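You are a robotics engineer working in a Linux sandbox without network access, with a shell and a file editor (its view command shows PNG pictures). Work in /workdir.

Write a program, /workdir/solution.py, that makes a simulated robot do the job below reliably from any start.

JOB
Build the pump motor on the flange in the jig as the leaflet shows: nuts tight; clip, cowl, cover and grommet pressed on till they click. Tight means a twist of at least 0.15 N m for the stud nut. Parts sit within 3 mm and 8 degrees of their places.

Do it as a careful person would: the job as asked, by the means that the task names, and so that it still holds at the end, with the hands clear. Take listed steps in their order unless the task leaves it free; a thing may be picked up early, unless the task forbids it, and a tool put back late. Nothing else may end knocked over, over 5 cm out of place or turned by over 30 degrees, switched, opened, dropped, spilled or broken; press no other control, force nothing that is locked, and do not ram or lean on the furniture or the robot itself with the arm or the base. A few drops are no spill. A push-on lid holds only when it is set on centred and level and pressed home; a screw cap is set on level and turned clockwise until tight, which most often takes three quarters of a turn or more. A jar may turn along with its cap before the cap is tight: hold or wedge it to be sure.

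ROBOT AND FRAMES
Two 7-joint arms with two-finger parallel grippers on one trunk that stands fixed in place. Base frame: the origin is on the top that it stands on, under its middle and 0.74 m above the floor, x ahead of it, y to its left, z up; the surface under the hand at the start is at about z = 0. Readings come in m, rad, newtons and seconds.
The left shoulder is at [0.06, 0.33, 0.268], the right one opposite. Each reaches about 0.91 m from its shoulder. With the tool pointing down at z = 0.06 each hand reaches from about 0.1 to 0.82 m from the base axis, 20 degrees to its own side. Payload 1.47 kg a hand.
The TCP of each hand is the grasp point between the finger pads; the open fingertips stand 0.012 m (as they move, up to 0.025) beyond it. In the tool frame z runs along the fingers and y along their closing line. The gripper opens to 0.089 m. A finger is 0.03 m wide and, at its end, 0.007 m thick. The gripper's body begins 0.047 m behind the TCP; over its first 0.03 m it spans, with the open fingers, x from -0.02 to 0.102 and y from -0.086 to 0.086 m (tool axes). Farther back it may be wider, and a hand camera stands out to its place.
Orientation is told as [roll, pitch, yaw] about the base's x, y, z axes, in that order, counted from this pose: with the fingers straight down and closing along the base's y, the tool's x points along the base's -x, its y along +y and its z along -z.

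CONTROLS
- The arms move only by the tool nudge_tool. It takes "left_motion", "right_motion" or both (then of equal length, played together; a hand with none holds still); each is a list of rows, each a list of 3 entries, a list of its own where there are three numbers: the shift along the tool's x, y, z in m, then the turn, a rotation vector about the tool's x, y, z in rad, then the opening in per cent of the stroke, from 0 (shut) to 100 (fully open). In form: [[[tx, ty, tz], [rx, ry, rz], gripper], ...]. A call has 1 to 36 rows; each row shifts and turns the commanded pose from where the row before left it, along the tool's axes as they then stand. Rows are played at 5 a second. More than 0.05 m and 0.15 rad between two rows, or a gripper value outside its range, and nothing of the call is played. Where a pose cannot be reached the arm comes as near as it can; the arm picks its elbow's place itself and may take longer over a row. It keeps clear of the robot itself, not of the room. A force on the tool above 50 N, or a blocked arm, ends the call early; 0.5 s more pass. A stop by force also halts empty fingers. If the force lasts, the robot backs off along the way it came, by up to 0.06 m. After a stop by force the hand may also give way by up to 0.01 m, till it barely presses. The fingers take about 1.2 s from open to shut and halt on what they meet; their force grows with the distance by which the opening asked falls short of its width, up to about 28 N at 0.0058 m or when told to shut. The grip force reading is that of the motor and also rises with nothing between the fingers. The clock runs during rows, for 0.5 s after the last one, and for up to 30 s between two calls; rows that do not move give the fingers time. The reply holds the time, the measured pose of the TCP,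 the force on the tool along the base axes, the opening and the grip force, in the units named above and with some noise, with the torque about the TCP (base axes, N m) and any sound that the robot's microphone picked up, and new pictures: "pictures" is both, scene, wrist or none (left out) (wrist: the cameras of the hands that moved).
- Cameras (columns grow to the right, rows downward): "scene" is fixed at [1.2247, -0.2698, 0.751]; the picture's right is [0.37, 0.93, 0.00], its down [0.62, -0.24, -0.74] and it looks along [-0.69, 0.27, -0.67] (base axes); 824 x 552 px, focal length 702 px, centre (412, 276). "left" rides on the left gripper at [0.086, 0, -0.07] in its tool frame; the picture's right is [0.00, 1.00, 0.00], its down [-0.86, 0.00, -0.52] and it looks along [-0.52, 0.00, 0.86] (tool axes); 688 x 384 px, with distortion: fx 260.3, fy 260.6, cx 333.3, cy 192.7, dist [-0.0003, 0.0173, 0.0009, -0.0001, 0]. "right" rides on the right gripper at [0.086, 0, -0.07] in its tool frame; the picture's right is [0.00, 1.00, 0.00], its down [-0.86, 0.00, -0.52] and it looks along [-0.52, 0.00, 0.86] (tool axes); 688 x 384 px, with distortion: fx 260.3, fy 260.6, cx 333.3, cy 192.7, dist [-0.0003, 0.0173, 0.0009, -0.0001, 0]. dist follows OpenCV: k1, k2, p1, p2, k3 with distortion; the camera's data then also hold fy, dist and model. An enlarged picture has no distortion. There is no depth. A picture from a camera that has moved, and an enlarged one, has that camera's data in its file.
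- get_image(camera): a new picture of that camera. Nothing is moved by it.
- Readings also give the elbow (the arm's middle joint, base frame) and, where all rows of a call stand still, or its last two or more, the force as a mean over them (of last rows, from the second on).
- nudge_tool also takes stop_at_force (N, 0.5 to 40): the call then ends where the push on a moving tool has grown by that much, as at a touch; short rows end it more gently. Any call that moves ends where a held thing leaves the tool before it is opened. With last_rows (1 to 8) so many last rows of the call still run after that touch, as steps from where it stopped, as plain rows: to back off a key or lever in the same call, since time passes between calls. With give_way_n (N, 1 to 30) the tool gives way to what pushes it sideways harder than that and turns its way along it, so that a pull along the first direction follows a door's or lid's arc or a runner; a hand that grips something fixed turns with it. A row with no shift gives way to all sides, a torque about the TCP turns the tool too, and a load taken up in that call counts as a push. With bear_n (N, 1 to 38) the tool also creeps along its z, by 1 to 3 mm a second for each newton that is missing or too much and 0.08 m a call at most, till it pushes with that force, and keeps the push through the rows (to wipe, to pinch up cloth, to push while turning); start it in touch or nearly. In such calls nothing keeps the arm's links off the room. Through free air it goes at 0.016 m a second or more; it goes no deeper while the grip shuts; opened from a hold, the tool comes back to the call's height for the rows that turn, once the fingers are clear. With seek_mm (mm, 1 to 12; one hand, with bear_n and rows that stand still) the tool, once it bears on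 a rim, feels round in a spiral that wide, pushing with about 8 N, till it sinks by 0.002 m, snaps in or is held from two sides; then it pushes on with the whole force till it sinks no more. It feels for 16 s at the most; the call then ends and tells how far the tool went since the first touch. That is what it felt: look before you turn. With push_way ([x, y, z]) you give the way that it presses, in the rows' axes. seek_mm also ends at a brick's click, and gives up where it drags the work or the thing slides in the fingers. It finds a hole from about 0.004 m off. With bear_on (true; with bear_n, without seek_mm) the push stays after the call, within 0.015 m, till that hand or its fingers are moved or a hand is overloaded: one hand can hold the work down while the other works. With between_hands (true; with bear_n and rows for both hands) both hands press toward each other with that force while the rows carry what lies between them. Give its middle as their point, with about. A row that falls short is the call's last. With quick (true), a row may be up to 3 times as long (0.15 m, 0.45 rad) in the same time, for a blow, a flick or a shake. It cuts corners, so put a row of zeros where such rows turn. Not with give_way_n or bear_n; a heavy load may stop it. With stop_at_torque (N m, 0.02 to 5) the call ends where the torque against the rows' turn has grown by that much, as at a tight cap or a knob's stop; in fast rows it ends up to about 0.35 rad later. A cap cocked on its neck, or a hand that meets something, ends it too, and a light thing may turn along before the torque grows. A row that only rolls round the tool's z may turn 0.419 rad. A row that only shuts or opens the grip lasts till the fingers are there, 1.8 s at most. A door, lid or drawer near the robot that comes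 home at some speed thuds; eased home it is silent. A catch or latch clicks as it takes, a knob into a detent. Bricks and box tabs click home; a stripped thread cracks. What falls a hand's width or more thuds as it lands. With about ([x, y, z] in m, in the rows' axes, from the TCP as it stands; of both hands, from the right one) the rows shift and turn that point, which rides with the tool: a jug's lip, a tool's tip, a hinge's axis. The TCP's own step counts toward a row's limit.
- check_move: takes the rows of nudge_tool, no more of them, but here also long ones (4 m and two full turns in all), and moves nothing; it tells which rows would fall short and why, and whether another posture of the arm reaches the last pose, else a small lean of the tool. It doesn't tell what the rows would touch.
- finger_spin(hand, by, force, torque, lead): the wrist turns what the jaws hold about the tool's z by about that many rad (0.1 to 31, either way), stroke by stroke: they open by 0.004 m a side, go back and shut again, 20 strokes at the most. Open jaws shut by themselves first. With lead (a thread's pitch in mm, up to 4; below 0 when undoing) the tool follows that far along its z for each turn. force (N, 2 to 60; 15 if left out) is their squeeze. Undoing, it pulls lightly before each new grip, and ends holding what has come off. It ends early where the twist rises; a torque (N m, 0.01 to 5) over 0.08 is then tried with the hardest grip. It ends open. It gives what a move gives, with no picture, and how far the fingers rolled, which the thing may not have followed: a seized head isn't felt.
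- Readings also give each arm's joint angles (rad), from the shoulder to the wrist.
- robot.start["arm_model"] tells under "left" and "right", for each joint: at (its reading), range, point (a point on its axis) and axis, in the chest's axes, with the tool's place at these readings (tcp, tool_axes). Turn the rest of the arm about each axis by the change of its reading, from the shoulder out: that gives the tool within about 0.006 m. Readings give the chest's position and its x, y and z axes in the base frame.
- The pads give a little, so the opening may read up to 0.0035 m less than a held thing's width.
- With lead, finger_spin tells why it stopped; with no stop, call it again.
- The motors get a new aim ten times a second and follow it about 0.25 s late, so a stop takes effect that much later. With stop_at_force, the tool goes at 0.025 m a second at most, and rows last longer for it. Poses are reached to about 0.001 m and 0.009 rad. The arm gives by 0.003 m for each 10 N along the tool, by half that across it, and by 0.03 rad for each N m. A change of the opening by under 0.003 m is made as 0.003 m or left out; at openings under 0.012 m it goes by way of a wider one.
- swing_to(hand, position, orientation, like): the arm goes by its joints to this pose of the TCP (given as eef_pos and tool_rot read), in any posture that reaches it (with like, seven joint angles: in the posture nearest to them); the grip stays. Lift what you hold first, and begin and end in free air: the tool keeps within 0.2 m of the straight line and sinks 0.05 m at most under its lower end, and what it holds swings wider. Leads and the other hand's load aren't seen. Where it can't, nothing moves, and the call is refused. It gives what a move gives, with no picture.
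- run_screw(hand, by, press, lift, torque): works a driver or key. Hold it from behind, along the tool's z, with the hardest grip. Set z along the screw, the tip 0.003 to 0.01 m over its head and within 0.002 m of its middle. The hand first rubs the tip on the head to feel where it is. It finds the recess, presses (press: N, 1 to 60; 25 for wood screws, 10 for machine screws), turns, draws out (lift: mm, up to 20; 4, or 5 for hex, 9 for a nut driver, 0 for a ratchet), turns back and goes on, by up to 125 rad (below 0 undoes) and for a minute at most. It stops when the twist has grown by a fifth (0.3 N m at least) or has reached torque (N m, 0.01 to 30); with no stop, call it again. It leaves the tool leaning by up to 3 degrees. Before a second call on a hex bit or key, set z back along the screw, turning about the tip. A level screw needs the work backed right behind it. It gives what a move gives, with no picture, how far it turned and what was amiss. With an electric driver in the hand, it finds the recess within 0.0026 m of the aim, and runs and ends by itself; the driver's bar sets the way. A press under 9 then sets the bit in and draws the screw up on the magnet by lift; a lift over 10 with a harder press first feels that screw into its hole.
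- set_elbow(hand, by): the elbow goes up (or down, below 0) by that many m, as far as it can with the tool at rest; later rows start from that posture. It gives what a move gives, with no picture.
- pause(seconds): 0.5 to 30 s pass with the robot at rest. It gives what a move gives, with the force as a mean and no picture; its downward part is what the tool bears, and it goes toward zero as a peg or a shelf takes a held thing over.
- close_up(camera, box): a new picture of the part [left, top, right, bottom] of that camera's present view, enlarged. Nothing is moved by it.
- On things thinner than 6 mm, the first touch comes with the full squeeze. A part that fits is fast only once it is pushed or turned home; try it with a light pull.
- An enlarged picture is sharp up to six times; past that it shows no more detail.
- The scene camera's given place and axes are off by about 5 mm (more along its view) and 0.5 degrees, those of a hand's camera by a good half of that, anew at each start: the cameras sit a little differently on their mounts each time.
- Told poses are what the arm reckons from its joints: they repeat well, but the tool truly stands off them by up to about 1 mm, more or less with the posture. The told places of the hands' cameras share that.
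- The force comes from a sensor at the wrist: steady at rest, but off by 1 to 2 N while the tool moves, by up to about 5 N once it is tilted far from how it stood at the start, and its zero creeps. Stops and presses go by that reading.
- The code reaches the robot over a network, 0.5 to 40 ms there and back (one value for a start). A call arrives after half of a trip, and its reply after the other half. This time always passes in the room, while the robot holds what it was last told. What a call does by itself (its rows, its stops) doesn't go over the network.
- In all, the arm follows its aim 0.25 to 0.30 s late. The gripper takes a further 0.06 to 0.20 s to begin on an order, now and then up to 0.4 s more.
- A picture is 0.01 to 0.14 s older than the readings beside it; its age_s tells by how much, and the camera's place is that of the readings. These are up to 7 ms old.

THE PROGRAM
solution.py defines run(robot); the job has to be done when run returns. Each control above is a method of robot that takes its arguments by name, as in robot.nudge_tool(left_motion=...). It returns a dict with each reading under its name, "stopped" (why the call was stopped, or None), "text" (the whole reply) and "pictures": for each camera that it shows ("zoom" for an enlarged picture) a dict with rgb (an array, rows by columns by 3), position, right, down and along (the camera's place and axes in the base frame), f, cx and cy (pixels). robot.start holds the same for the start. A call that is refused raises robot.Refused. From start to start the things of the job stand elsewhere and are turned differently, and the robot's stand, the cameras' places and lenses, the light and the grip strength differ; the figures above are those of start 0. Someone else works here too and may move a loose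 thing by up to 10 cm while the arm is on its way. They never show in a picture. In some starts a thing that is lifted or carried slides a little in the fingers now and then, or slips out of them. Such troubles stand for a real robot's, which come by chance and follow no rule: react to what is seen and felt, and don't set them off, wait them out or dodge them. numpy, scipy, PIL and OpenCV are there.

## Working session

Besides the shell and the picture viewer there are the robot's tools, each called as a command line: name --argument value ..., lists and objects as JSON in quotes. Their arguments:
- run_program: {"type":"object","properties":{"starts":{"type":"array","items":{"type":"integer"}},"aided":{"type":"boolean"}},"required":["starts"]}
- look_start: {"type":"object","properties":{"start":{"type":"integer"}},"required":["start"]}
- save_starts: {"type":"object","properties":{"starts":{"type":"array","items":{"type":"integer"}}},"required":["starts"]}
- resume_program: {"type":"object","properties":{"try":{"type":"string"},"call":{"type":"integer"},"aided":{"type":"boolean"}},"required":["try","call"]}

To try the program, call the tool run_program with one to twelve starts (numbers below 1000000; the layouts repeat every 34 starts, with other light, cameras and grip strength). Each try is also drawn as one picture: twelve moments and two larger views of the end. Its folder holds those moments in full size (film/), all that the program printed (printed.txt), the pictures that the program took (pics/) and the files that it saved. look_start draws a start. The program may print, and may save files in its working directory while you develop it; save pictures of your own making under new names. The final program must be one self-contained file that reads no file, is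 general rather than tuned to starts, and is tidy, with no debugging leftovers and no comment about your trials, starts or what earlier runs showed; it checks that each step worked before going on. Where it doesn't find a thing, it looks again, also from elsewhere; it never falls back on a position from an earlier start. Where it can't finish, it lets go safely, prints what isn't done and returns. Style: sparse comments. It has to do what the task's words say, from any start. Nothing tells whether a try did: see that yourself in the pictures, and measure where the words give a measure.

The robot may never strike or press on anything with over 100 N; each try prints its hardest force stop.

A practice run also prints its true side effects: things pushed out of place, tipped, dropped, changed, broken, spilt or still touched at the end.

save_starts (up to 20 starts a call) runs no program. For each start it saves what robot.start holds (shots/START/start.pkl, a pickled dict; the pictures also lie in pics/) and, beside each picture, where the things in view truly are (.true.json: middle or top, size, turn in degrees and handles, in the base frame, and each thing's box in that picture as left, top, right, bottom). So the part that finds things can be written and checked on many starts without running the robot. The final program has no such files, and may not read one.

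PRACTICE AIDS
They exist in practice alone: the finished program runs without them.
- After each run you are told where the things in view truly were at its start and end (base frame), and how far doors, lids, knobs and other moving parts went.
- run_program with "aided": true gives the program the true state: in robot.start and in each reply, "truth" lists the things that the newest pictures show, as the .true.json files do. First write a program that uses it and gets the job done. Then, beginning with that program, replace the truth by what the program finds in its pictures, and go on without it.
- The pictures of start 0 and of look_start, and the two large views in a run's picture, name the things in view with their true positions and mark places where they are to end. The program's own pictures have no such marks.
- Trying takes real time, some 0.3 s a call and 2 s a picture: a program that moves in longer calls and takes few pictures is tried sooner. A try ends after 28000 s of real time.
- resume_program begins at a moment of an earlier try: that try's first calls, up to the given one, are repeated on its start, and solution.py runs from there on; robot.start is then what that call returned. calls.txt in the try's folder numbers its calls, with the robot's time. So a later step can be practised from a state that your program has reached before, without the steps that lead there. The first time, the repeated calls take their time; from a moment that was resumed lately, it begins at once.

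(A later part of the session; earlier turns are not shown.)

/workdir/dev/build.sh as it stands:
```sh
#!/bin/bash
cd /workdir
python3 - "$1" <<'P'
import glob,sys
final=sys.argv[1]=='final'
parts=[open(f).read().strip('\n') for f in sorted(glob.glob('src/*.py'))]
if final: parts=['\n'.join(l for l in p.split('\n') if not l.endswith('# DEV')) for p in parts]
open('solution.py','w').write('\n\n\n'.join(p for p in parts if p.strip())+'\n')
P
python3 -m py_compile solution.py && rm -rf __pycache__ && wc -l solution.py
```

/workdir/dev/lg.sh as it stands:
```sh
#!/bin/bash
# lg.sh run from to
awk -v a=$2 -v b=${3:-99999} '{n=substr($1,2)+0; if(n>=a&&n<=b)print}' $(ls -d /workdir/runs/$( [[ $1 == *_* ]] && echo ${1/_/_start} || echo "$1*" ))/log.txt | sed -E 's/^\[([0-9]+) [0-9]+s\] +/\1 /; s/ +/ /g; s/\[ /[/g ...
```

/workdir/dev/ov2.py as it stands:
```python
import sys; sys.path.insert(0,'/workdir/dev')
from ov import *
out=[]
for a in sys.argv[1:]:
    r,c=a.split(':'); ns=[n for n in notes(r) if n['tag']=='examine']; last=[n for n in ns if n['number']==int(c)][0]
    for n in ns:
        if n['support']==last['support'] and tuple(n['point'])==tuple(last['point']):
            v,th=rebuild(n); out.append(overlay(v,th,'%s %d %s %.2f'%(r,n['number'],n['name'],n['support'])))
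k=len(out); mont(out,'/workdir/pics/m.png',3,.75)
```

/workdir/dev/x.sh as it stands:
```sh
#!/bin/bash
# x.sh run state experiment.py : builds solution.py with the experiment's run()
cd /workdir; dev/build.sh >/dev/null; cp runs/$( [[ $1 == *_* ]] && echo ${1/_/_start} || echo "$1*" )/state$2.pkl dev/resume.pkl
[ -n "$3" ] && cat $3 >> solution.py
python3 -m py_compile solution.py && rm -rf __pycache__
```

```bash
cd /workdir && cat src/60_cell.py
```

```text
# ---------------------------------------------------------------- the bench and what is on it

SURE = 0.33


def tool_pose(place, yaw, tilt=0.0):
    """Fingers down, the camera towards yaw; a tilt leans the fingers that way."""
    return frame(place, turn((0, 0, yaw + np.pi)) @ DOWN @ turn((0, tilt, 0)))


def heading(way):
    return np.arctan2(way[1], way[0])


def in_sight(hand, poses, point, things):
    eyes = (np.array(poses) @ hand.camera)[:, :3, 3]
    sight = eyes[:, None] + (point - eyes)[:, None] * np.linspace(0.3, 0.95, 16)[:, None]
    return gap(np.concatenate([sight, 0 * sight[..., :1]], -1), things) > 0.003


class Cell:
    def __init__(self, robot):
        self.robot, self.readings, self.sounds = robot, robot.start, []
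        self.scene, self.chance = Mount(robot.start["pictures"]["scene"]), np.random.default_rng(0)
        self.hands = [Hand(self, side) for side in ("left", "right")]
        self.mast, self.furniture, self.jig, self.active = mast(), [], None, None
        self.loose, self.built, self.lost, self.doubts = [], [], [], []

    def listen(self, reply):
        self.sounds += re.findall("snap|click|pop", " ".join(re.findall("heard:.*", reply["text"])))

    def clicked(self, since):
        """Whether something has clicked since then, and nothing has come undone after it."""
        return len(self.sounds) > since and self.sounds[-1] != "pop"

    def standing(self, but=None):
        left_out = [but, None, *(hand.held for hand in self.hands)]
        return [thing for thing in [self.jig, *self.built, *self.loose] if thing not in left_out]

    def everything(self, but=None):
        return [*self.mast, *self.furniture, *self.standing(but)]

    @property
    def clutter(self):
        """The height of the tallest loose thing, seen or not: the hands travel above it."""
        used = [thing.name for thing in [self.jig, *self.built, *(hand.held for hand in self.hands)] if thing]
        return max(shape.height for name, shape in SHAPES.items() if used.count(name) < COUNTS[name])

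    def forget(self, part):
        """Takes a part off the map, to be looked for where it last was."""
        self.loose.remove(part)
        self.lost.append(part)

    def forgive(self):
        """Allows the postures and grips that have failed to be tried again."""
        for hand in self.hands:
            hand.shunned, hand.failed = [], []

    def ready(self):
        return sorted((hand for hand in self.hands if hand.calibrated), key=lambda hand: hand is not self.active)

    def look(self, hand=None, point=None, radius=None):
        """A picture by the hand's camera, or by the scene camera: all of it, or so far round a point."""
        camera, mount = (hand.side, hand.mount) if hand else ("scene", self.scene)
        whole = View(self.robot.start["pictures"][camera], mount)
        if hand:
            whole.told = hand.pose @ hand.camera
        centre, half = whole.size / 2, whole.size / 2
        if point is not None:
            way = unit(point - whole.eye) @ whole.pose[:3, :3]
            half = half * np.clip(radius * whole.scale(point) / max(way[2], 0.5) / half[1], 1 / 6, 1)
            centre = np.clip(whole.pixels(point), half, whole.size - half)
        reply = self.robot.close_up(camera=camera, box=[int(round(x)) for x in (*(centre - half), *(centre + half))])
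        self.listen(reply)
        view = View(reply["pictures"]["zoom"], mount)
        view.screens = list(self.mast)
        view.balls = np.vstack([each.balls() for each in self.hands if each is not hand])
        if hand:
            view.screens.append(Thing("gripper", hand.pose, gripper_shape(hand.opening)))
            view.balls = np.vstack([view.balls, hand.arm.bulk(hand.joints)[0, hand.arm.links < 2]])
        keep(self, view, hand)  # DEV
        return view

    def look_at(self, hand, thing, margin=0.006):
        return self.look(hand, thing.middle, thing.size + margin)

    def on_bench(self, view, but=None):
        """The setting of a thing that stands free on the bench."""
        return Setting(view, view.robot | view.covered(self.standing(but), 1) | view.covered(self.furniture[:2], 4))

    # ------------------------------------------------------------ sharing the room

    def before_wall(self, points):
        return carry(inverse(self.furniture[2].pose), points)[..., 1] < 0

    def parking(self, hand, away_from):
        """Postures on the arm's own side that keep it far from the jig and from a place, the best first."""
        column = np.array([(*place[:2], z, 0.0) for place in (self.jig.place, away_from) for z in (0.15, 0.25, 0.35, 0.45)])
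        side, foot = np.sign(hand.arm.shoulder[1]), hand.arm.shoulder * (1, 1, 0)
        poses = [tool_pose(foot + (reach * np.cos(a), reach * np.sin(a), 0.37), a + roll)
                 for a in side * np.arange(-0.3, 2.0, 0.15) for reach in (0.22, 0.27, 0.34) for roll in (1.57, -1.57)]
        joints, good = hand.postures(poses)
        swivelled = [(a - swivel, 0, swivel, 1.7, 0, np.pi - 1.7, 1.57)
                     for a in side * np.sign(hand.arm.axes[0, 2]) * np.arange(-0.3, 1, 0.15) for swivel in (-1.5, -0.8, 0.8, 1.5)]
        joints = np.vstack([hand.joints, joints[good], swivelled])
        tools, arm, links = hand.arm.poses(joints), hand.arm.bulk(joints), hand.arm.links
        balls = np.concatenate([arm[:, links > 2], placed(rough_balls(STROKE), tools)], 1)
        merit = np.minimum(apart(balls, column), 0.3) + 3 * np.minimum(apart(arm[:, links == 2], column), 0.1)
        merit += 12 * np.minimum(hand.room(joints, STROKE), 0.025)
        merit -= 0.015 * np.abs(joints - hand.joints).max(1) + 0.02 * (np.arange(len(joints)) > 0)
        merit -= (side * tools[:, 1, 3] < 0.2) | (tools[:, 2, 3] < 0.3)
        return joints[np.argsort(-merit)[:6]]

    def park(self, hand, away_from):
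        for joints in self.parking(hand, away_from):
            with suppress(Trouble):
                return hand.travel(joints)

    def activate(self, hand, place):
        """Gives this hand the room: the other is folded away."""
        self.park(hand.other, place)
        self.active = hand

    @contextmanager
    def other_parked(self, hand, place):
        """For planning: takes the other arm as folded away."""
        hand.other.supposed = self.parking(hand.other, place)[0]
        try:
            yield
        finally:
            hand.other.supposed = None

    def visit(self, hand, poses, place):
        """Takes the open hand to each of the poses round a place that it can get to."""
        with self.other_parked(hand, place):
            joints, good = hand.postures(poses)
            joints = joints[good & (hand.room(joints, STROKE) > 0.012)]
        order = np.argsort(joints[:, 6])
        for goal in joints[order[::-1] if hand.joints[6] > 0 else order]:
            self.activate(hand, place)
            try:
                hand.travel(goal)
            except Trouble:
                continue
            if hand.opening < 0.07:
                hand.grip(STROKE)
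            yield hand

    # ------------------------------------------------------------ getting to know the place

    def first_look(self):
        """Finds the jig roughly; where it does not show, the hands rise and turn to look about."""
        views = []
        for rise, roll in ((0, 0), (0.19, 0), (0, 2.1), (0, 2.1)):
            for hand in self.hands if rise or roll else []:
                goal = hand.raised(hand.joints, rise)
                goal[6] = np.clip(wrap(goal[6] + roll), -2.9, 2.9)
                with suppress(Trouble):
                    hand.swing(goal)
            latest = [self.look(hand) for hand in (None, *self.hands)]
            views += latest
            found = [item for view in latest for item in spot(Setting(view, view.robot), "jig", np.array([0.45, 0, 0.5]))]
            score, jig = max(found, key=first, default=(0, None))
            say("first look", score, jig and jig.place)  # DEV
            if score > 0.62:
                self.jig = jig
                return views
        raise Trouble("the jig is not to be seen")

    def map_furniture(self, views):
        sheet = find_leaflet(views, self.jig)
        self.furniture = [*leaflet(sheet), find_wall(views, sheet)]
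        say("leaflet", sheet[:2, 3], np.degrees(yaw_of(sheet)), "wall", (inverse(sheet) @ self.furniture[2].pose)[1, 3])  # DEV

    def calibrate(self, hand, back):
        """Finds the jig and the camera's true seat from views on all sides."""
        outward = heading(self.jig.place - hand.arm.shoulder)
        poses = [tool_pose(self.jig.place, outward + roll) @ frame((x, y, z - back))
                 for roll, x, y, z in ((0.6, 0, 0.04, 0), (1.9, -0.02, -0.04, 0), (3.14, 0, 0, -0.055),
                                       (-1.9, 0.02, 0.04, 0), (-0.6, 0, -0.04, 0))]
        close, wide = [], []
        for _ in self.visit(hand, poses, self.jig.place):
            close.append(self.look(hand, self.jig.place + 0.05 * UP, 0.08))
            wide.append(self.look(hand))
        if len(close) < 3:
            return wide
        hand.mount.learn_bench(np.vstack([view.rgb for view in wide]))
        jig, hand.mount.pose = Thing("jig", self.jig.pose), frame()
        if not hand.other.calibrated:
            jig = max((settle(Setting(view, view.robot), jig, 0.025) for view in wide), key=first)[1]
        for search in (0.008, 0.002):
            support = fit(jig, close, freedom(5, 0.05, 0.01, 3), search, mount_leeway=freedom(3, 3, 0.4, 0.4))
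            if not hand.other.calibrated:
                turned = [Thing("jig", jig.pose @ level(yaw=i * np.pi / 2)) for i in range(4)]
                jig = max(turned, key=lambda trial: fit(trial, close, freedom(1, 0.05, 0.01, 0.5), 0))
        say("calibrated", hand.side, len(close), support, jig.place / MM, np.degrees(yaw_of(jig.pose)), hand.mount.pose[:3, 3] / MM, turn_vector(hand.mount.pose[:3, :3]) / MM)  # DEV
        if support > 0.45:
            self.jig, hand.calibrated = jig, True
        return wide

    def get_to_know(self):
        views = self.first_look()
        self.map_furniture(views)
        for back in (0.175, 0.21, 0.25):
            for hand in sorted(self.hands, key=lambda hand: -norm(hand.arm.shoulder - self.jig.place)):
                if not hand.calibrated:
                    views += self.calibrate(hand, back)
                    self.map_furniture(views)
        if not self.ready():
            raise Trouble("the jig cannot be measured")
        for hand in self.lookouts():
            self.scan(hand)
            if not self.missing():
                break
        say("survey", self.missing(), loud=True)  # DEV

    # ------------------------------------------------------------ finding the parts

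    def missing(self):
        known = [thing.name for thing in [self.jig, *self.built, *self.loose]]
        return [name for name in SHAPES if known.count(name) < COUNTS[name]]

    @property
    def area(self):
        return np.r_[self.jig.place[:2], 0.68]

    def lookouts(self, near=None):
        """Brings a camera to one place after another; None stands for the scene camera."""
        yield self.active
        rings = [(self.jig.place, radius) for radius in (0, 0.22, 0.38)]
        for place, radius in rings if near is None else [(near * (1, 1, 0), 0), *rings]:
            for hand in self.ready()[:2 if radius else 1]:
                turns = ALL_ROUND[2::3 if radius else 6] + heading(place - hand.arm.shoulder)
                poses = [tool_pose(place + (radius * np.cos(a), radius * np.sin(a), 0.3 - radius / 5), a + np.pi * (radius < 0.3))
                         for a in turns]
                yield from self.visit(hand, poses, place)
                yield None

    def confirm(self, hand, thing, reach, sure=SURE):
        """Looks closely at a thing, corrects its pose and tells whether it is there."""
        view, others = self.look_at(hand, thing, reach + 0.004), self.standing(thing)
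        if thing.stands:
            setting, leeway = self.on_bench(view, thing), freedom(5, 0.4, 0.01, 5)
        else:
            setting, leeway, sure = setting_for(view, thing.name, others), freedom(1.5, 0.4, 1, 1), 0.6 * sure
        trials = [(thing.pose, reach), (likeness(setting, thing, reach)[1], 0.003)]
        found = [rated([setting], Thing(thing.name, pose), leeway, search, others) for pose, search in trials]
        score, seen = best_rated([setting], found, leeway, others)
        note("confirm", view, seen, score, others, dict(prior=thing.pose, reach=reach))  # DEV
        say("  confirm", thing.name, round(score, 2), seen.place / MM, "moved", (seen.place - thing.place) / MM, round(np.degrees(wrap(yaw_of(seen.pose) - yaw_of(thing.pose))), 1))  # DEV
        if score > sure:
            thing.pose = seen.pose
        return score > sure

    def scan(self, hand):
        """Adds the missing things that this camera sees standing on the bench."""
        setting = self.on_bench(self.look(hand))
        found = [item for name in self.missing() for item in spot(setting, name, self.area, COUNTS[name] + 3)]
        for score, thing in sorted(found, key=first, reverse=True):
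            free = all(other.distance(thing.middle[None])[0] > 0.004 for other in self.standing())
            if score > 0.45 and free and self.before_wall(thing.place) and thing.name in self.missing():
                say("  try", thing.name, round(score, 2))  # DEV
                if self.confirm(hand, thing, 0.006):
                    self.loose.append(thing)

    def viewpoints(self, hand, point):
        """Up to three poses from which the hand sees the point well, from different sides."""
        poses = np.array([tool_pose(point, yaw, tilt) @ frame((0.015, 0, -back)) for yaw in ALL_ROUND[::2] + self.chance.random()
                          for tilt in (0, -0.25, 0.45, 0.85) for back in (0.09, 0.14, 0.2, 0.27)])
        with self.other_parked(hand, point):
            joints, good = hand.postures(poses)
            good[good] = hand.room(joints[good], STROKE) > 0.016
        ways = (poses @ hand.camera)[:, :3, 3] - point
        merit = in_sight(hand, poses, point, self.everything()) - 3 * norm(ways) - 0.05 * np.abs(joints - hand.joints).max(1)
        spread, chosen = np.full(len(poses), 0.8), []
        while len(chosen) < 3 and (good & (spread > 0.2)).any():
            chosen.append(np.argmax(merit + spread - 9 * ~(good & (spread > 0.2))))
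            spread = np.minimum(spread, norm(unit(ways) - unit(ways[chosen[-1]])))
        return poses[chosen]

    def examine(self, name, point, reach, hints=(), looks=2):
        """Looks at a place from several sides, and adds the part to the map if it lies there, in whichever way."""
        views = []
        for hand in self.ready():
            poses = self.viewpoints(hand, point)
            if len(poses) > 1 and len(views) < 2:
                views = [self.look(hand, point, SHAPES[name].size + reach) for _ in self.visit(hand, poses, point)]
        if len(views) < 2:
            return False
        score, part = identify(views, name, point, self.standing(), hints)
        say("examine", name, point / MM, "score", score, part.middle / MM, "lean", np.degrees(lean_of(part.pose)), "bottom", part.bottom / MM, loud=True)  # DEV
        for view in views: note("examine", view, part, score, self.standing(), dict(point=point, hints=hints, things=[(t.name, t.pose) for t in self.standing()]))  # DEV
        if any(other.name == name and norm(other.middle - part.middle) < 0.007 for other in self.standing()):
            return False
        if score < SURE:
            return looks > 1 and score > 0.6 * SURE and self.examine(name, part.middle, 0.015, [part.pose], looks - 1)
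        if name in EITHER_WAY_UP and part.pose[2, 2] < 0:
            part = overturned(part)
        if lean_of(part.pose) < 0.08 and part.bottom < 0.0025:
            part.pose = level(*part.place[:2], 0, yaw_of(part.pose))
        self.loose.append(part)
        return True

    def hunt(self, name, near=None):
        """Looks for a part that has fallen or been moved, first near a point; tells whether it is found."""
        tried = []
        for count, hand in enumerate(self.lookouts(near)):
            view, things = self.look(hand), self.standing()
            setting = setting_for(view, name, things)
            setting.masked |= view.covered(self.furniture[:2], 4)
            points = patches(setting, name, self.area if near is None or count > 3 else np.r_[near[:2], 0.3], 6)
            found = [glimpse([setting], name, landing(view, point, name, things), 0.6 * SHAPES[name].size) for point in points]
            say("  hunt", name, [(round(float(s), 2), *(t.middle / MM).round().astype(int).tolist()) for s, t in sorted(found, key=first, reverse=True)[:4]])  # DEV
            for score, thing in sorted(found, key=first, reverse=True)[:2]:
                fresh = sum(norm(thing.middle - point) < 0.025 for point in tried) < 1 + (score > 0.65)
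                if score > 0.42 and fresh and self.before_wall(thing.middle) and thing.middle[0] > -0.05 and len(tried) < 12:
                    tried.append(thing.middle)
                    if self.examine(name, thing.middle, 0.022):
                        return True
        return False
```

```bash
cd /workdir && dev/x.sh 039_36 10; (echo "LAST, WHERE = 11, (379,-113,42)"; cat dev/exp_lost.py) >> solution.py; tail -32 solution.py
```

```text
def load_state(robot):  # DEV
    d = _pickle.load(open("/workdir/dev/resume.pkl", "rb")); now = robot.start; robot.start = d["start"]; cell = Cell(robot); cell.readings = now; _n[0] = 0  # DEV
    cell.jig = Thing("jig", d["jig"]); cell.furniture = [*leaflet(d["furniture"][0]), Thing("wall", d["furniture"][1], Shape().box((-1500, 1500), (-8, 45), (0, 520)))]  # DEV
    cell.loose, cell.built = ([Thing(*t) for t in d[k]] for k in ("loose", "built")); vars(cell.scene).update(d["scene"]); _n[0] = d["n"]  # DEV
    for h, (m, h.camera, h.asked, h.aim) in zip(cell.hands, d["hands"]): vars(h.mount).update(m); h.calibrated = True; cell.active = h if h.side == d["active"] else cell.active  # DEV
    b = Builder(cell); b.done = STEPS[:d["index"]]  # DEV
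    return b  # DEV
def run(robot):
    resumed = robot.start["time_s"] > 0 and load_state(robot)  # DEV
    builder = Builder(Cell(robot))
    if resumed: builder = resumed; builder.cell.get_to_know = lambda: None  # DEV
    try:
        builder.cell.get_to_know()
        builder.build()
        print("The pump motor is built.")
    except (Trouble, robot.Refused) as trouble:
        left = [step.label for step in STEPS if step not in builder.done] or ["pressing the catches home again"]
        print(f"Stopped: {trouble}. Not done: {', '.join(left)}.")
    if builder.cell.active:
        builder.leave()
    say("END", builder.cell.readings["time_s"], loud=True)  # DEV
LAST, WHERE = 11, (379,-113,42)
_build = Builder.build
def build(self):
    del STEPS[LAST:]
    step = STEPS[len(self.done)]; cell = self.cell
    for h in cell.hands: h.aim, h.asked = h.pose, h.opening
    cell.active = min(cell.hands, key=lambda h: h.pose[2, 3])
    part = [p for p in cell.loose if p.name == step.name][0]
    part.pose = frame(np.array(WHERE) * MM); cell.forget(part)
    _build(self)
Builder.build = build
```

resume_program --try "039_start36" --call 505 --aided true

```text
start 36: the program ran to its end; ended at 2176 s after 381 calls; force stops 0; side effects: none; picture: runs/041_start36/film.png
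truly, at the start (base frame, m): motor bearing middle [0.402, 0.093, 0.004], turned 90.0 degrees; motor stator middle [0.539, -0.085, 0.03], turned -94.0 degrees; motor rotor middle [0.208, -0.041, 0.066], turned 169.0 degrees; motor bearing middle [0.456, -0.043, 0.004], turned -76.0 degrees; bearing spacer middle [0.27, -0.146, 0.004], turned 95.0 degrees; rear shield middle [0.49, -0.309, 0.01], turned 162.0 degrees; dust seal middle [0.382, -0.057, 0.004], turned -114.0 degrees; motor fan middle [0.152, -0.154, 0.006], turned -88.0 degrees; motor capacitor middle [0.518, 0.073, 0.019], turned -15.0 degrees; connector block middle [0.499, 0.248, 0.018], turned -144.0 degrees; stud nut middle [0.302, 0.165, 0.007], turned -118.0 degrees; stud nut middle [0.235, -0.102, 0.007], turned 10.0 degrees; stud nut middle [0.316, -0.27, 0.007], turned 138.0 degrees; fan clip middle [0.215, -0.202, 0.006], turned 82.0 degrees; motor cowl middle [0.577, -0.441, 0.023], turned -136.0 degrees; box cover middle [0.378, -0.325, 0.013], turned -107.0 degrees
truly, at the end (base frame, m): motor stator middle [0.38, -0.15, 0.072], turned -91.0 degrees; motor rotor middle [0.4, -0.15, 0.078], turned 140.0 degrees; rear shield middle [0.412, -0.15, 0.106], turned -90.0 degrees; dust seal middle [0.38, -0.114, 0.046], turned 3.0 degrees; motor fan middle [0.152, -0.154, 0.006], turned -88.0 degrees; motor capacitor middle [0.518, 0.073, 0.019], turned -15.0 degrees; connector block middle [0.499, 0.248, 0.018], turned -144.0 degrees; stud nut middle [0.446, -0.15, 0.115], turned -136.0 degrees; stud nut middle [0.4, -0.104, 0.115], turned 37.0 degrees; stud nut middle [0.399, -0.196, 0.115], turned -169.0 degrees; fan clip middle [0.215, -0.202, 0.006], turned 82.0 degrees; motor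 cowl middle [0.577, -0.441, 0.023], turned -136.0 degrees; box cover middle [0.378, -0.325, 0.013], turned -107.0 degrees; cable grommet middle [0.105, -0.204, 0.008], turned 178.0 degrees
eal [ 400.27 -149.75  130.68] score 0.05 [ 399.37 -150.67  125.99] lean 89.94 bottom 115.99
[699 1302s] examine seal [ 381.11 -114.46   43.08] score 0.51 [ 380.09 -113.24   45.65] lean 1.48 bottom 41.39
[699 1358s] TROUBLE no hand can get at the seal
[706 1386s] examine seal [ 400.27 -149.75  130.68] score 0.04 [ 400.68 -150.68  125.08] lean 89.83 bottom 115.07
[717 1414s] examine seal [ 381.03 -114.34   43.08] score 0.56 [ 379.63 -113.37   46.93] lean 0.36 bottom 42.87
[717 1467s] TROUBLE no hand can get at the seal
[724 1496s] examine seal [ 400.27 -149.75  130.68] score 0.04 [ 399.86 -150.69  110.66] lean 87.21 bottom 100.48
[735 1522s] examine seal [ 380.91 -114.35   44.34] score 0.51 [ 379.86 -113.41   46.67] lean 2.32 bottom 42.27
[735 1573s] TROUBLE no hand can get at the seal
[742 1600s] examine seal [ 400.27 -149.75  130.68] score 0.04 [ 396.96 -152.49  116.11] lean 76.7 bottom 105.49
[755 1630s] examine seal [ 381.33 -113.67   44.96] score 0.6 [ 379.9  -113.17   46.33] lean 0.1 bottom 42.31
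[755 1680s] TROUBLE no hand can get at the seal
[762 1712s] examine seal [ 400.27 -149.75  130.68] score 0.04 [ 399.38 -151.21  125.75] lean 88.04 bottom 115.62
[775 1742s] examine seal [ 380.78 -114.29   43.08] score 0.59 [ 380.1  -113.51   47.09] lean 0.27 bottom 43.04
[775 1799s] TROUBLE no hand can get at the seal
[781 1835s] examine seal [ 400.27 -149.75  130.68] score 0.06 [ 403.53 -147.93  121.16] lean 88.76 bottom 111.07
[793 1867s] examine seal [ 380.14 -114.5    43.69] score 0.63 [ 380.09 -113.29   46.31] lean 0.18 bottom 42.28
[793 1924s] TROUBLE no hand can get at the seal
[800 1954s] examine seal [ 400.27 -149.75  130.68] score 0.05 [ 399.27 -151.42  109.39] lean 92.22 bottom 99.25
[811 1980s] examine seal [ 381.37 -114.13   44.35] score 0.57 [ 380.08 -112.98   46.63] lean 0.05 bottom 42.62
[811 2033s] TROUBLE no hand can get at the seal
[818 2063s] examine seal [ 400.27 -149.75  130.68] score 0.05 [ 400.93 -150.07  112.08] lean 84.12 bottom 101.73
[829 2095s] examine seal [ 379.76 -113.79   45.28] score 0.66 [ 379.99 -113.35   46.51] lean 0.59 bottom 42.41
[829 2147s] TROUBLE no hand can get at the seal
[836 2182s] examine seal [ 400.27 -149.75  130.68] score 0.06 [ 404.07 -151.53  110.3 ] lean 85.86 bottom 100.04
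[847 2215s] examine seal [ 379.73 -113.92   43.06] score 0.65 [ 379.89 -113.35   46.01] lean 0.49 bottom 41.93
[847 2266s] TROUBLE no hand can get at the seal
Stopped: no hand can get at the seal. Not done: seal.
[849 2286s] END 2175.7
```

```bash
cd /workdir && grep -n "rake\|TROUBLE\|shift" runs/041_start36/log.txt | cut -c1-160 | head -30; cat dev/t12.py; W=170 dev/lg.sh 041_36 520 545 | head -60
```

```text
16:[486 97s] rake seal left tilt 54.43 1.17 0.12
24:[493 140s] TROUBLE no hand can get at the seal
41:[513 236s] TROUBLE no hand can get at the seal
58:[533 352s] TROUBLE no hand can get at the seal
70:[548 462s] TROUBLE no hand can get at the seal
85:[566 571s] TROUBLE no hand can get at the seal
102:[586 684s] TROUBLE no hand can get at the seal
117:[604 787s] TROUBLE no hand can get at the seal
133:[623 895s] TROUBLE no hand can get at the seal
150:[643 1005s] TROUBLE no hand can get at the seal
166:[662 1118s] TROUBLE no hand can get at the seal
182:[681 1240s] TROUBLE no hand can get at the seal
197:[699 1358s] TROUBLE no hand can get at the seal
212:[717 1467s] TROUBLE no hand can get at the seal
227:[735 1573s] TROUBLE no hand can get at the seal
244:[755 1680s] TROUBLE no hand can get at the seal
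261:[775 1799s] TROUBLE no hand can get at the seal
276:[793 1924s] TROUBLE no hand can get at the seal
291:[811 2033s] TROUBLE no hand can get at the seal
306:[829 2147s] TROUBLE no hand can get at the seal
321:[847 2266s] TROUBLE no hand can get at the seal
import sys; sys.path.insert(0,'/workdir/dev')
from ov import *
import shutil, types, lib, os
lib._out[0]=open(os.devnull,"w"); exec(open("/workdir/src/90_run.py").read(),vars(lib)); load_state=lib.load_state
for a in sys.argv[1:]:
    r,c=a.split(':'); run=rundir(r); n=[n for n in notes(r) if n['tag']=='examine' and n['number']==int(c)][0]
    ds=[pickle.load(open(f,'rb')) for f in sorted(glob.glob(run+'/state*.pkl'))]; d=[d for d in ds if d['n']<int(c)][-1]
    pickle.dump(d,open('/workdir/dev/resume.pkl','wb'))
    robot=types.SimpleNamespace(start=d['start'],Refused=KeyError); b=load_state(robot); cell=b.cell
    part=Thing(n['name'],n['pose']); cell.loose=[Thing(*t) for t in n['things'][1+len(cell.built):]]+[part]
    t0=time.time(); o=shift_option(cell,part)
    print(a,part.name,'%.0fs'%(time.time()-t0),o and (o.hand.side,'tilt',np.degrees(np.pi-lean_of(o.pose)).round(),'open',o.opening,'tip',(carry(o.pose,(0,0,fingertip(o.grip.width*MM)))-part.middle).round(4)/MM,'clear',clearance([o.pose],o.opening,cell.everything(part))/MM))
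    if not o:
        t0=time.time(); o=rake_option(cell,part); print('rake %.0fs'%(time.time()-t0),o and (o.hand.side,np.degrees(np.pi-lean_of(o.pose)).round(),o.merit,o.aside,o.rise,clearance([o.pose],0,cell.everything(part),o.rise,o.aside)/MM,lowest([o.pose],0)/MM,part.top/MM))
520 l t 1153.8 p [351.9 -140.4 262.1] err [-0.02 0.37 -0.52] a [-0.1 -0.3 -0.2] F [0. 0.3 0.3] w 88.7/0N T [-0.01 0. -0.03]
521 examine seal [400.27 -149.75 130.68] score 0.06 [398.77 -150.29 126.24] lean 88.89 bottom 116.16
522 hunt seal [(0.71, 381, -114, 45), (0.38, 336, -180, 32), (0.26, 346, -137, 62), (0.23, 399, -150, 126)]
523 l t 1162.9 p [395.1 -58. 165.5] err [0.26 -0.24 -0.36] a [-0. -0.1 -0.1] F [0.3 -1. 3.2] w 88.7/0N T [0.46 -0.03 -0.09]
524 l t 1163.8 p [394.8 -58.3 115.8] err [-0.05 -0.53 -0.06] a [-0.1 0. -0.] F [0.5 -0.8 3.2] w 88.7/0N T [0.43 0. -0.1]
526 l t 1164.9 p [394.6 -58.5 166.4] err [-0.34 -0.04 0.15] a [0.1 -0.1 0.1] F [0.3 -1.1 3.] w 88.7/0N T [0.44 -0.02 -0.08]
527 l t 1167.2 p [345.5 -105.5 238.8] err [0.35 -0.66 0.11] a [0. 0.1 -0.2] F [0.1 0.2 0.4] w 88.7/0N T [0. 0.02 -0.03]
528 l t 1168.3 p [345. -104.8 127.8] err [-0.15 0.04 -0.89] a [0.1 0.2 -0.2] F [-0.1 0.3 0.3] w 88.7/0N T [-0.01 -0.01 -0.03]
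530 l t 1169.4 p [345. -105.5 178.1] err [0.39 -0.1 0.09] a [-0.1 0. 0.] F [0. 0.2 0.3] w 88.7/0N T [0. 0. -0.05]
531 l t 1171.0 p [370.5 -124.7 235.7] err [0.08 -0.16 0.52] a [-0.1 -0.1 0.1] F [-0.3 0. 0.6] w 88.7/0N T [0.01 -0.05 -0.03]
532 l t 1171.9 p [370.2 -124.5 184.6] err [-0.23 0.05 -0.6] a [0.1 -0.1 -0.1] F [-0.4 0. 0.4] w 88.7/0N T [0.02 -0.06 -0.02]
533 examine seal [380.85 -113.77 45.2] score 0.61 [380.52 -113.35 46.38] lean 0.59 bottom 42.28
533 TROUBLE no hand can get at the seal
534 l t 1202.9 p [354.4 -167.9 262.1] err [-0.01 -0.4 -0.52] a [0.2 0.2 -0.] F [-0.8 0. 0.2] w 88.7/0N T [0.03 -0.12 -0.01]
536 l t 1206.8 p [459.8 -126.7 320.7] err [-0.15 -0.07 -0.04] a [0.1 0.2 -0.] F [-0.4 -0.3 1.2] w 88.7/0N T [0.07 -0.1 -0.03]
538 l t 1209.4 p [376.4 -90.5 320.9] err [-0.75 -0.45 0.15] a [0. 0. 0.1] F [-0.2 0.2 1.1] w 88.7/0N T [0.02 -0.02 -0.02]
539 examine seal [400.27 -149.75 130.68] score 0.06 [400.09 -151.01 125.62] lean 90.13 bottom 115.61
540 hunt seal [(0.71, 381, -114, 46), (0.44, 428, -88, 30), (0.28, 504, -14, 24), (0.25, 450, -145, 55)]
541 l t 1216.5 p [374.3 -65.4 177.2] err [-0.55 0.05 -0.41] a [-0.3 -0. -0.2] F [-0.1 0.1 0.9] w 88.7/0N T [0.04 -0.01 -0.01]
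543 l t 1218.9 p [357. -104.1 182.9] err [-0.16 0.05 -0.36] a [-0.2 0.1 -0.2] F [0.2 0.4 0.7] w 88.7/0N T [-0.01 0.06 -0.05]
544 l t 1219.8 p [357.3 -104.1 132.9] err [0.2 0.08 -0.32] a [-0.2 0.1 -0.1] F [0.1 0.4 0.6] w 88.7/0N T [-0.01 0.06 -0.06]
```

View /workdir/runs/041_start36/film.png

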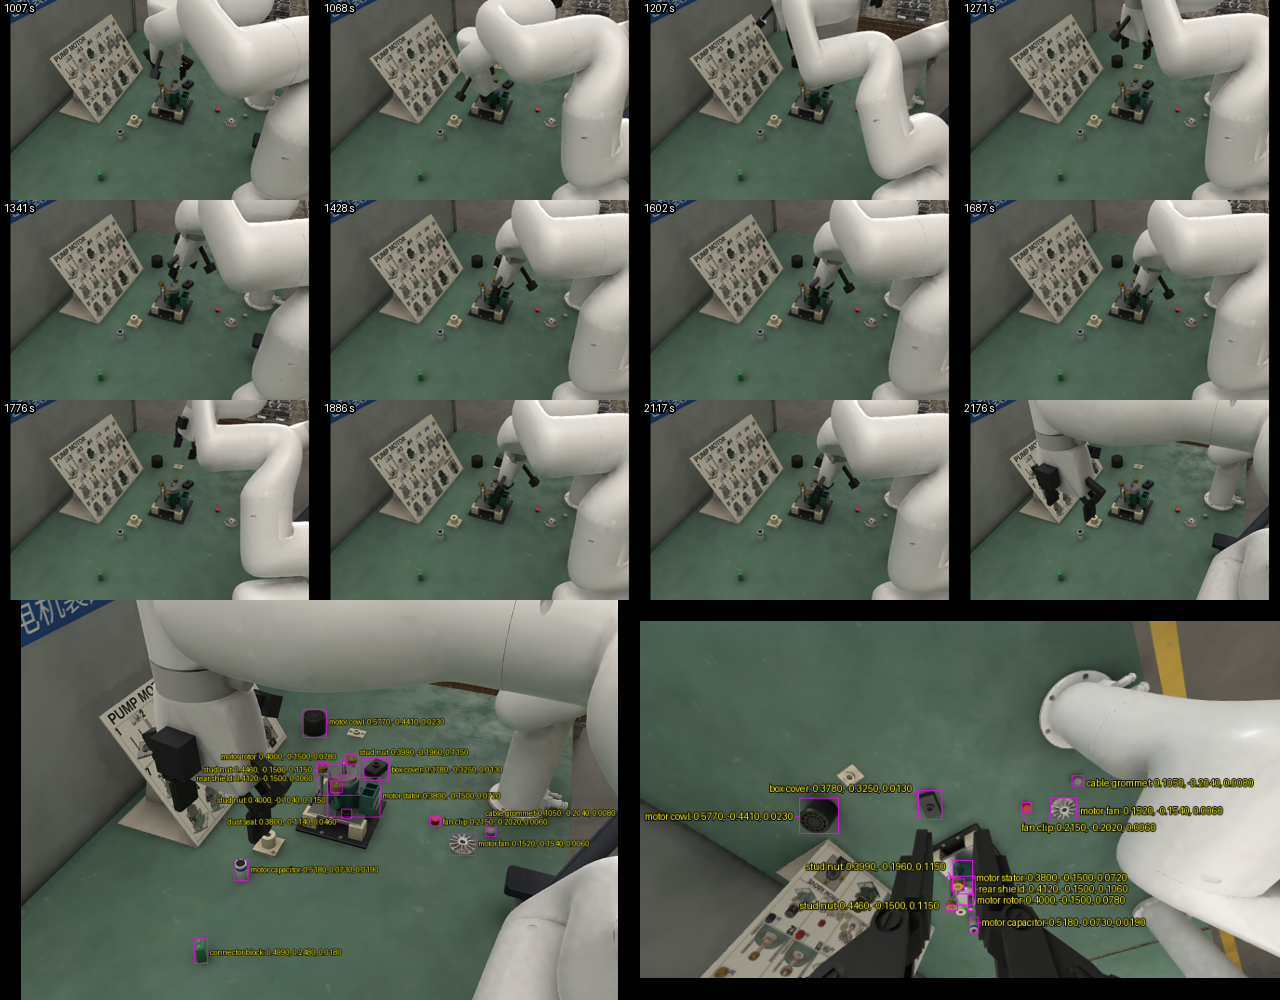

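```bash
cd /workdir && sed -n 12,25p runs/041_start36/log.txt | tr -s ' ' | cut -c1-260; python3 dev/ov2.py 041_36:486 >/dev/null 2>&1; cat src/20_shapes.py | sed -n 1,157p
```

```text
[483 25s] l t 1031.6 p [369.2 -89.3 178.9] err [ 0. -0.44 -0.01] a [-0. -0.1 0.1] F [0.7 0.1 1.2] w 88.7/0N T [ 0.06 0.15 -0.06] q [ 0.08 -0.16]
[484 27s] l t 1034.5 p [400.8 -77.1 234.5] err [-0.15 0.34 -0.36] a [-0. -0.2 -0.1] F [0.1 0. 0.8] w 88.7/0N T [ 0.03 0.01 -0.03] q [-0.02 1.74]
[485 28s] l t 1035.5 p [401.4 -77.9 124.8] err [ 0.45 -0.46 -0.06] a [-0.1 0.4 -0. ] F [ 0.5 -0.4 1.4] w 88.7/0N T [ 0.1 0.06 -0.05] q [0. 1.65]
[486 43s] examine seal [ 383.87 -110.04 41.37] score 0.56 [ 379.34 -112.82 46.16] lean 1.65 bottom 41.87
[486 97s] rake seal left tilt 54.43 1.17 0.12
[487 118s] l t 1067.6 p [403.1 -74.6 124.1] err [ 2.15 2.84 -0.76] a [0.2 0.1 0.3] F [2.3 4.1 0.9] w 0.0/21N T [ 0.13 -0.03 0. ] q [0. 1.65]
[488 124s] l t 1072.8 p [403.8 -3.5 155.3] err [ 0.26 0.03 -0.27] a [-0.1 -0. -0. ] F [ 0.8 -1.2 3.5] w 0.0/21N T [ 0.52 -0.01 -0.15] q [ 0.1 -2.3]
[489 128s] l t 1075.1 p [377.8 -97.9 95.2] err [-0.47 -0.09 -0.37] a [-0.1 -0. -0. ] F [ 0.3 -0.9 3.5] w 0.0/21N T [ 0.5 -0.03 -0.13] q [ 0.15 -2.4 ]
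[490 133s] l t 1078.0 p [378.9 -97.7 76.5] err [0.63 0.11 5.93] a [-0.1 0. 0. ] F [ 0.7 -1.1 3.9] w 0.0/20N T [ 0.5 -0.03 -0.13] q [ 0.16 -2.44] stopped in row 12 (left hand): the force on the tool changed by as much as was asked; the commanded pose now lies o
[491 139s] l t 1080.1 p [371.4 -85.1 76.1] err [-0.59 0.42 -0.4 ] a [0. 0. 0.] F [ 0.8 -1. 3.6] w 0.0/21N T [ 0.5 -0.02 -0.14] q [ 0.15 -2.47]
[492 139s] l t 1080.9 p [370.9 -85.7 96.2] err [-1.09 -0.18 -0.3 ] a [ 0.1 -0. 0. ] F [ 0.8 -1. 3.3] w 0.0/20N T [ 0.47 -0.01 -0.15] q [ 0.15 -2.41]
[493 140s] l t 1083.2 p [404.7 -3.5 154.9] err [ 1.16 0.03 -0.67] a [-0.1 0. 0. ] F [ 0.8 -1.2 3.4] w 0.0/20N T [ 0.5 -0.01 -0.15] q [ 0.04 -2.3 ]
[493 140s] TROUBLE no hand can get at the seal
[494 142s] l t 1085.7 p [ 353.4 -134.5 262.1] err [-0.22 -0.3 -0.52] a [ 0.1 -0.1 -0. ] F [0.2 0.3 0.4] w 0.0/21N T [-0.01 0.05 -0.04] q [ 0.17 -2.28]
# ---------------------------------------------------------------- the things, each on its own foot

FLANGE = 42
STUDS = ((46, 0), (-46, 0), (0, 46))
BOX_Y = -54.8


def ring_shape(outer, mouth, low, high, colour):
    shape = Shape().tube(outer, mouth - 0.8, low, high, colour).drum(outer, low, high)
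    return shape.ring(outer, high).ring(mouth, high, count=32).ring(outer, low)


def nut_shape():
    shape = ring_shape(11.1, 4.13, 3.8, 14, "brass").tube(7, 3.3, 0, 4, "brass")
    return shape.ring(7.06, 0, count=32).ring(4.2, 0, count=24)


def jig_shape():
    shape = Shape().box((-75, 75), (-75, 75), (0, 6), "plate").rectangle((-75, 75), (-75, 75), 0)
    shape.box((-55, 55), (-55, 55), (34, FLANGE), "steel").rectangle((-55, 55), (-55, 55), FLANGE - 0.2, 24)
    shape.tube(26.5, 23.4, FLANGE, 46, "steel").tube(16.9, 13.4, FLANGE, 46, "steel")
    for a in (-1, 1):
        for b in (-1, 1):
            shape.box((a * 34, a * 63), (b * 34, b * 63), (6, 41), "beige")
            shape.line((a * 63.1, b * 35, 40.8), (a * 63.1, b * 62, 40.8), 6)
            shape.line((a * 35, b * 63.1, 40.8), (a * 62, b * 63.1, 40.8), 6)
    for at in STUDS:
        shape.tube(3, 0, FLANGE, 123.4, None, at).drum(2.8, 50, 104, at, 12).ring(2, 123.4, at, 12)
    return shape


def bearing_shape():
    shape = Shape().tube(13, 10.7, 0, 8, "steel").tube(10.7, 7.25, 0, 8, "orange").tube(7.25, 5, 0, 8, "steel")
    shape.tube(12, 6, 0, 7.5).drum(13, 0.7, 7.3)
    return shape.ring(10.71, 8).ring(7.26, 8).ring(12.5, 8).ring(5.83, 8, count=32).ring(13, 0.4, count=32)


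def stator_shape():
    shape = Shape().tube(30, 27, 0, 59.2, "teal").tube(30, 28, 0, 60, "teal").tube(31, 27, 3, 56, "teal")
    shape.ring(30.05, 60, count=80).ring(27, 59.1, count=80).ring(30.05, 0).ring(27, 0.9).tube(27, 17, 10, 48, "black")
    shape.tube(25.4, 19.3, 48, 51.4, "copper").tube(23.5, 21, 48, 54, "copper").ring(21, 54, count=32).ring(23.5, 54)
    shape.box((-11, 11), (-42, -29), (4, 38), "teal").box((-20, 20), (-66, -44), (0, 20))
    for x in ((-22.6, -19.7), (1.4, 4.4), (19.7, 22.6)):
        shape.box(x, (-68, -41.6), (0, 48), "teal")
    for y in ((-68, -65.3), (-44.2, -41.6)):
        shape.box((-22.6, 22.6), y, (0, 48), "teal")
    shape.rectangle((-22.6, 22.6), (-68, -41.5), 47.8).rectangle((-22.6, 22.6), (-68, -41.6), 0, 8)
    shape.rectangle((-19.7, 1.4), (-65.3, -44.15), 47.9, 8).rectangle((4.4, 19.7), (-65.3, -44.15), 47.9, 8)
    for a in (-1, 1):
        at = (a * 46, 0)
        shape.tube(9, 3.6, 24, 34, "teal", at).box((a * 29, a * 41), (-7, 7), (23.7, 34.3), "teal")
        shape.ring(9, 33.9, at, 24).ring(9, 24.1, at, 16).ring(4.67, 33.9, at, 24)
    return shape


def rotor_shape():
    shape = Shape().tube(4.8, 0, 0, 132, "steel").tube(16, 0, 42, 76, "ribbed").tube(14.8, 0, 76, 78.2, "steel")
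    shape.tube(7, 0, 37, 81, "steel").drum(4.78, 2, 36).drum(4.78, 84, 130, count=14).drum(16.2, 42, 76, count=12)
    shape.ring(7, 37, count=24).ring(4.8, 1, count=24)
    return shape.ring(16, 42).ring(15, 78.2).ring(7, 81, count=24).ring(3.8, 132, count=24).ring(4.8, 131, count=24)


def shield_shape():
    shape = Shape().tube(26, 5.7, 6, 20, "steel").tube(27.2, 5.7, 6, 18, "steel").tube(30, 5.7, 6, 12, "steel")
    shape.tube(17, 13.4, 0, 6, "steel").ring(17, 0).ring(14.5, 0).tube(25.6, 23.5, 3, 6, "steel").ring(25.6, 3).ring(23.5, 3)
    shape.ring(30.05, 12, count=64).ring(26.03, 20, count=80).ring(5.68, 20, count=32).ring(27.25, 18)
    shape.box((29, 41), (-7, 7), (6, 12), "steel").box((-41, -29), (-7, 7), (6, 12), "steel")
    shape.box((-7, 7), (29, 41), (6, 12), "steel")
    for at in STUDS:
        shape.tube(9, 3.6, 6, 12, "steel", at).ring(9.03, 12, at, 32).ring(4.6, 12, at, 24).ring(9.03, 6.2, at, 16)
        shape.ring(4.76, 6, at, 24)
    return shape


def fan_shape():
    shape = Shape().tube(24.5, 5, 0, 2, "white").tube(9, 5, 0, 12, "white").tube(24, 5, 0, 11, "white")
    return shape.ring(9.05, 12, count=64).ring(6.1, 12).ring(24.5, 2, count=80).ring(24.5, 0, count=80).ring(6, 0)


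def cowl_shape():
    shape = Shape().tube(30, 0, 0, 43, "black").tube(28, 0, 0, 46, "black").drum(30, 0, 43, count=16)
    return shape.ring(30, 0, count=80).ring(30, 43, count=64).ring(28, 46, count=80)


def capacitor_shape():
    shape = Shape().tube(10, 0, 0, 37, "white").tube(10.25, 0, 25.8, 31.9, "blue").tube(8.5, 0, 0, 37.4, "black")
    shape.drum(10.1, 2, 36).ring(8.57, 37.3).ring(10.2, 36.9).ring(10.1, 1.2)
    return shape.ring(10.25, 25.8).ring(10.25, 31.9)


def connector_shape():
    shape = Shape().box((-6.5, 6.5), (-9.5, 9.5), (0.3, 35.7), "green")
    shape.rectangle((-7, 7), (-10, 10), 1.1, 10).rectangle((-7, 7), (-10, 10), 34.9, 8).rectangle((-5.9, 5.9), (-8.9, 8.9), 36, 8)
    for a in (-1, 1):
        corners = [(3 * np.cos(b), a * 4.95 + 3 * np.sin(b), 37.55) for b in ALL_ROUND[::4]]
        for i in range(6):
            shape.line(corners[i - 1], corners[i], 3)
        for x, y in ((7, 8.9), (5.9, 10), (7, -8.9), (5.9, -10)):
            shape.line((a * x, y, 1), (a * x, y, 35), 8)
        shape.tube(2.6, 0, 35, 37.55, "steel", (0, a * 4.95))
    return shape


def cover_shape():
    shape = Shape().box((-25.6, 25.6), (-16.5, 16.5), (0, 19), "black").tube(8.4, 4.9, 19, 25, "black")
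    shape.rectangle((-25.4, 25.4), (-16.2, 16.2), 18.9, 20).rectangle((-25.6, 25.6), (-16.6, 16.6), 0, 20)
    for a in (-1, 1):
        shape.line((a * 25.6, -16.5, 0), (a * 25.6, -16.5, 19), 5).line((a * 25.6, 16.5, 0), (a * 25.6, 16.5, 19), 5)
    return shape.ring(8.4, 24.8, count=32).ring(5.7, 24.8, count=32)


def cap_shape(radius, low, shoulder, crown, high, colour):
    shape = Shape().tube(radius, 0, low, shoulder, colour).tube(crown, 0, low, high, colour)
    return shape.drum(radius, low, shoulder).ring(radius, shoulder).ring(crown, high).ring(radius, low)


def holder_shape(plate, thick, radius, bore, high):
    x, y = (-plate[0] / 2, plate[0] / 2), (-plate[1] / 2, plate[1] / 2)
    shape = Shape().box(x, y, (0, thick), "beige").tube(radius, bore, 0, high, "beige")
    return shape.rectangle(x, y, thick).ring(radius, high).ring(bore, high, count=24)


SHAPES = {
    "jig": jig_shape(),
    "stator": stator_shape(),
    "cowl": cowl_shape(),
    "shield": shield_shape(),
    "rotor": rotor_shape(),
    "stand": holder_shape((48, 48), 7, 14, 5.4, 34),
    "fan": fan_shape(),
    "cover": cover_shape(),
    "socket": holder_shape((44, 32), 2, 9, 4.5, 8.2),
    "capacitor": capacitor_shape(),
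    "connector": connector_shape(),
    "bearing": bearing_shape(),
    "nut": nut_shape(),
    "clip": cap_shape(9, 0, 11, 8.1, 12, "red").ring(5.95, 0, count=32),
    "seal": ring_shape(10, 5.85, 0, 8, "black"),
    "spacer": ring_shape(9, 5.9, 0, 8, "brass"),
    "grommet": cap_shape(9, 5, 13, 6.1, 16.2, "grey").tube(4.6, 0, 0, 6, "grey").ring(3.8, 0, count=24).drum(4.6, 1, 5, count=4),
}
COUNTS = dict.fromkeys(SHAPES, 1) | {"bearing": 2, "nut": 3}
EITHER_WAY_UP = ("bearing", "spacer", "seal")
PERIODS = {"jig": np.pi / 2, "stator": 2 * np.pi, "shield": 2 * np.pi,
           "stand": np.pi / 2, "socket": np.pi, "cover": np.pi, "connector": np.pi}


def mast():
    foot = Shape().tube(52, 0, 0, 95).box((-122, 79), (-30, 30), (95, 125)).tube(42, 0, 95, 135, at=(-82, 0))
    return [Thing("mast", frame(), foot),
            Thing("mast", frame((-0.004, 0, 0.1), turn((0, -0.255, 0))), Shape().tube(26, 0, 0, 900))]


def leaflet(pose):
    sheet, foot = Shape().box((-222, 222), (-2, 8), (0, 305)), Shape().box((-222, 222), (0, 190), (0, 4))
    return [Thing("leaflet", pose @ frame(axes=turn((-0.51, 0, 0))), sheet),
            Thing("leaflet", pose, foot.box((-200, 200), (100, 190), (0, 160)))]
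```

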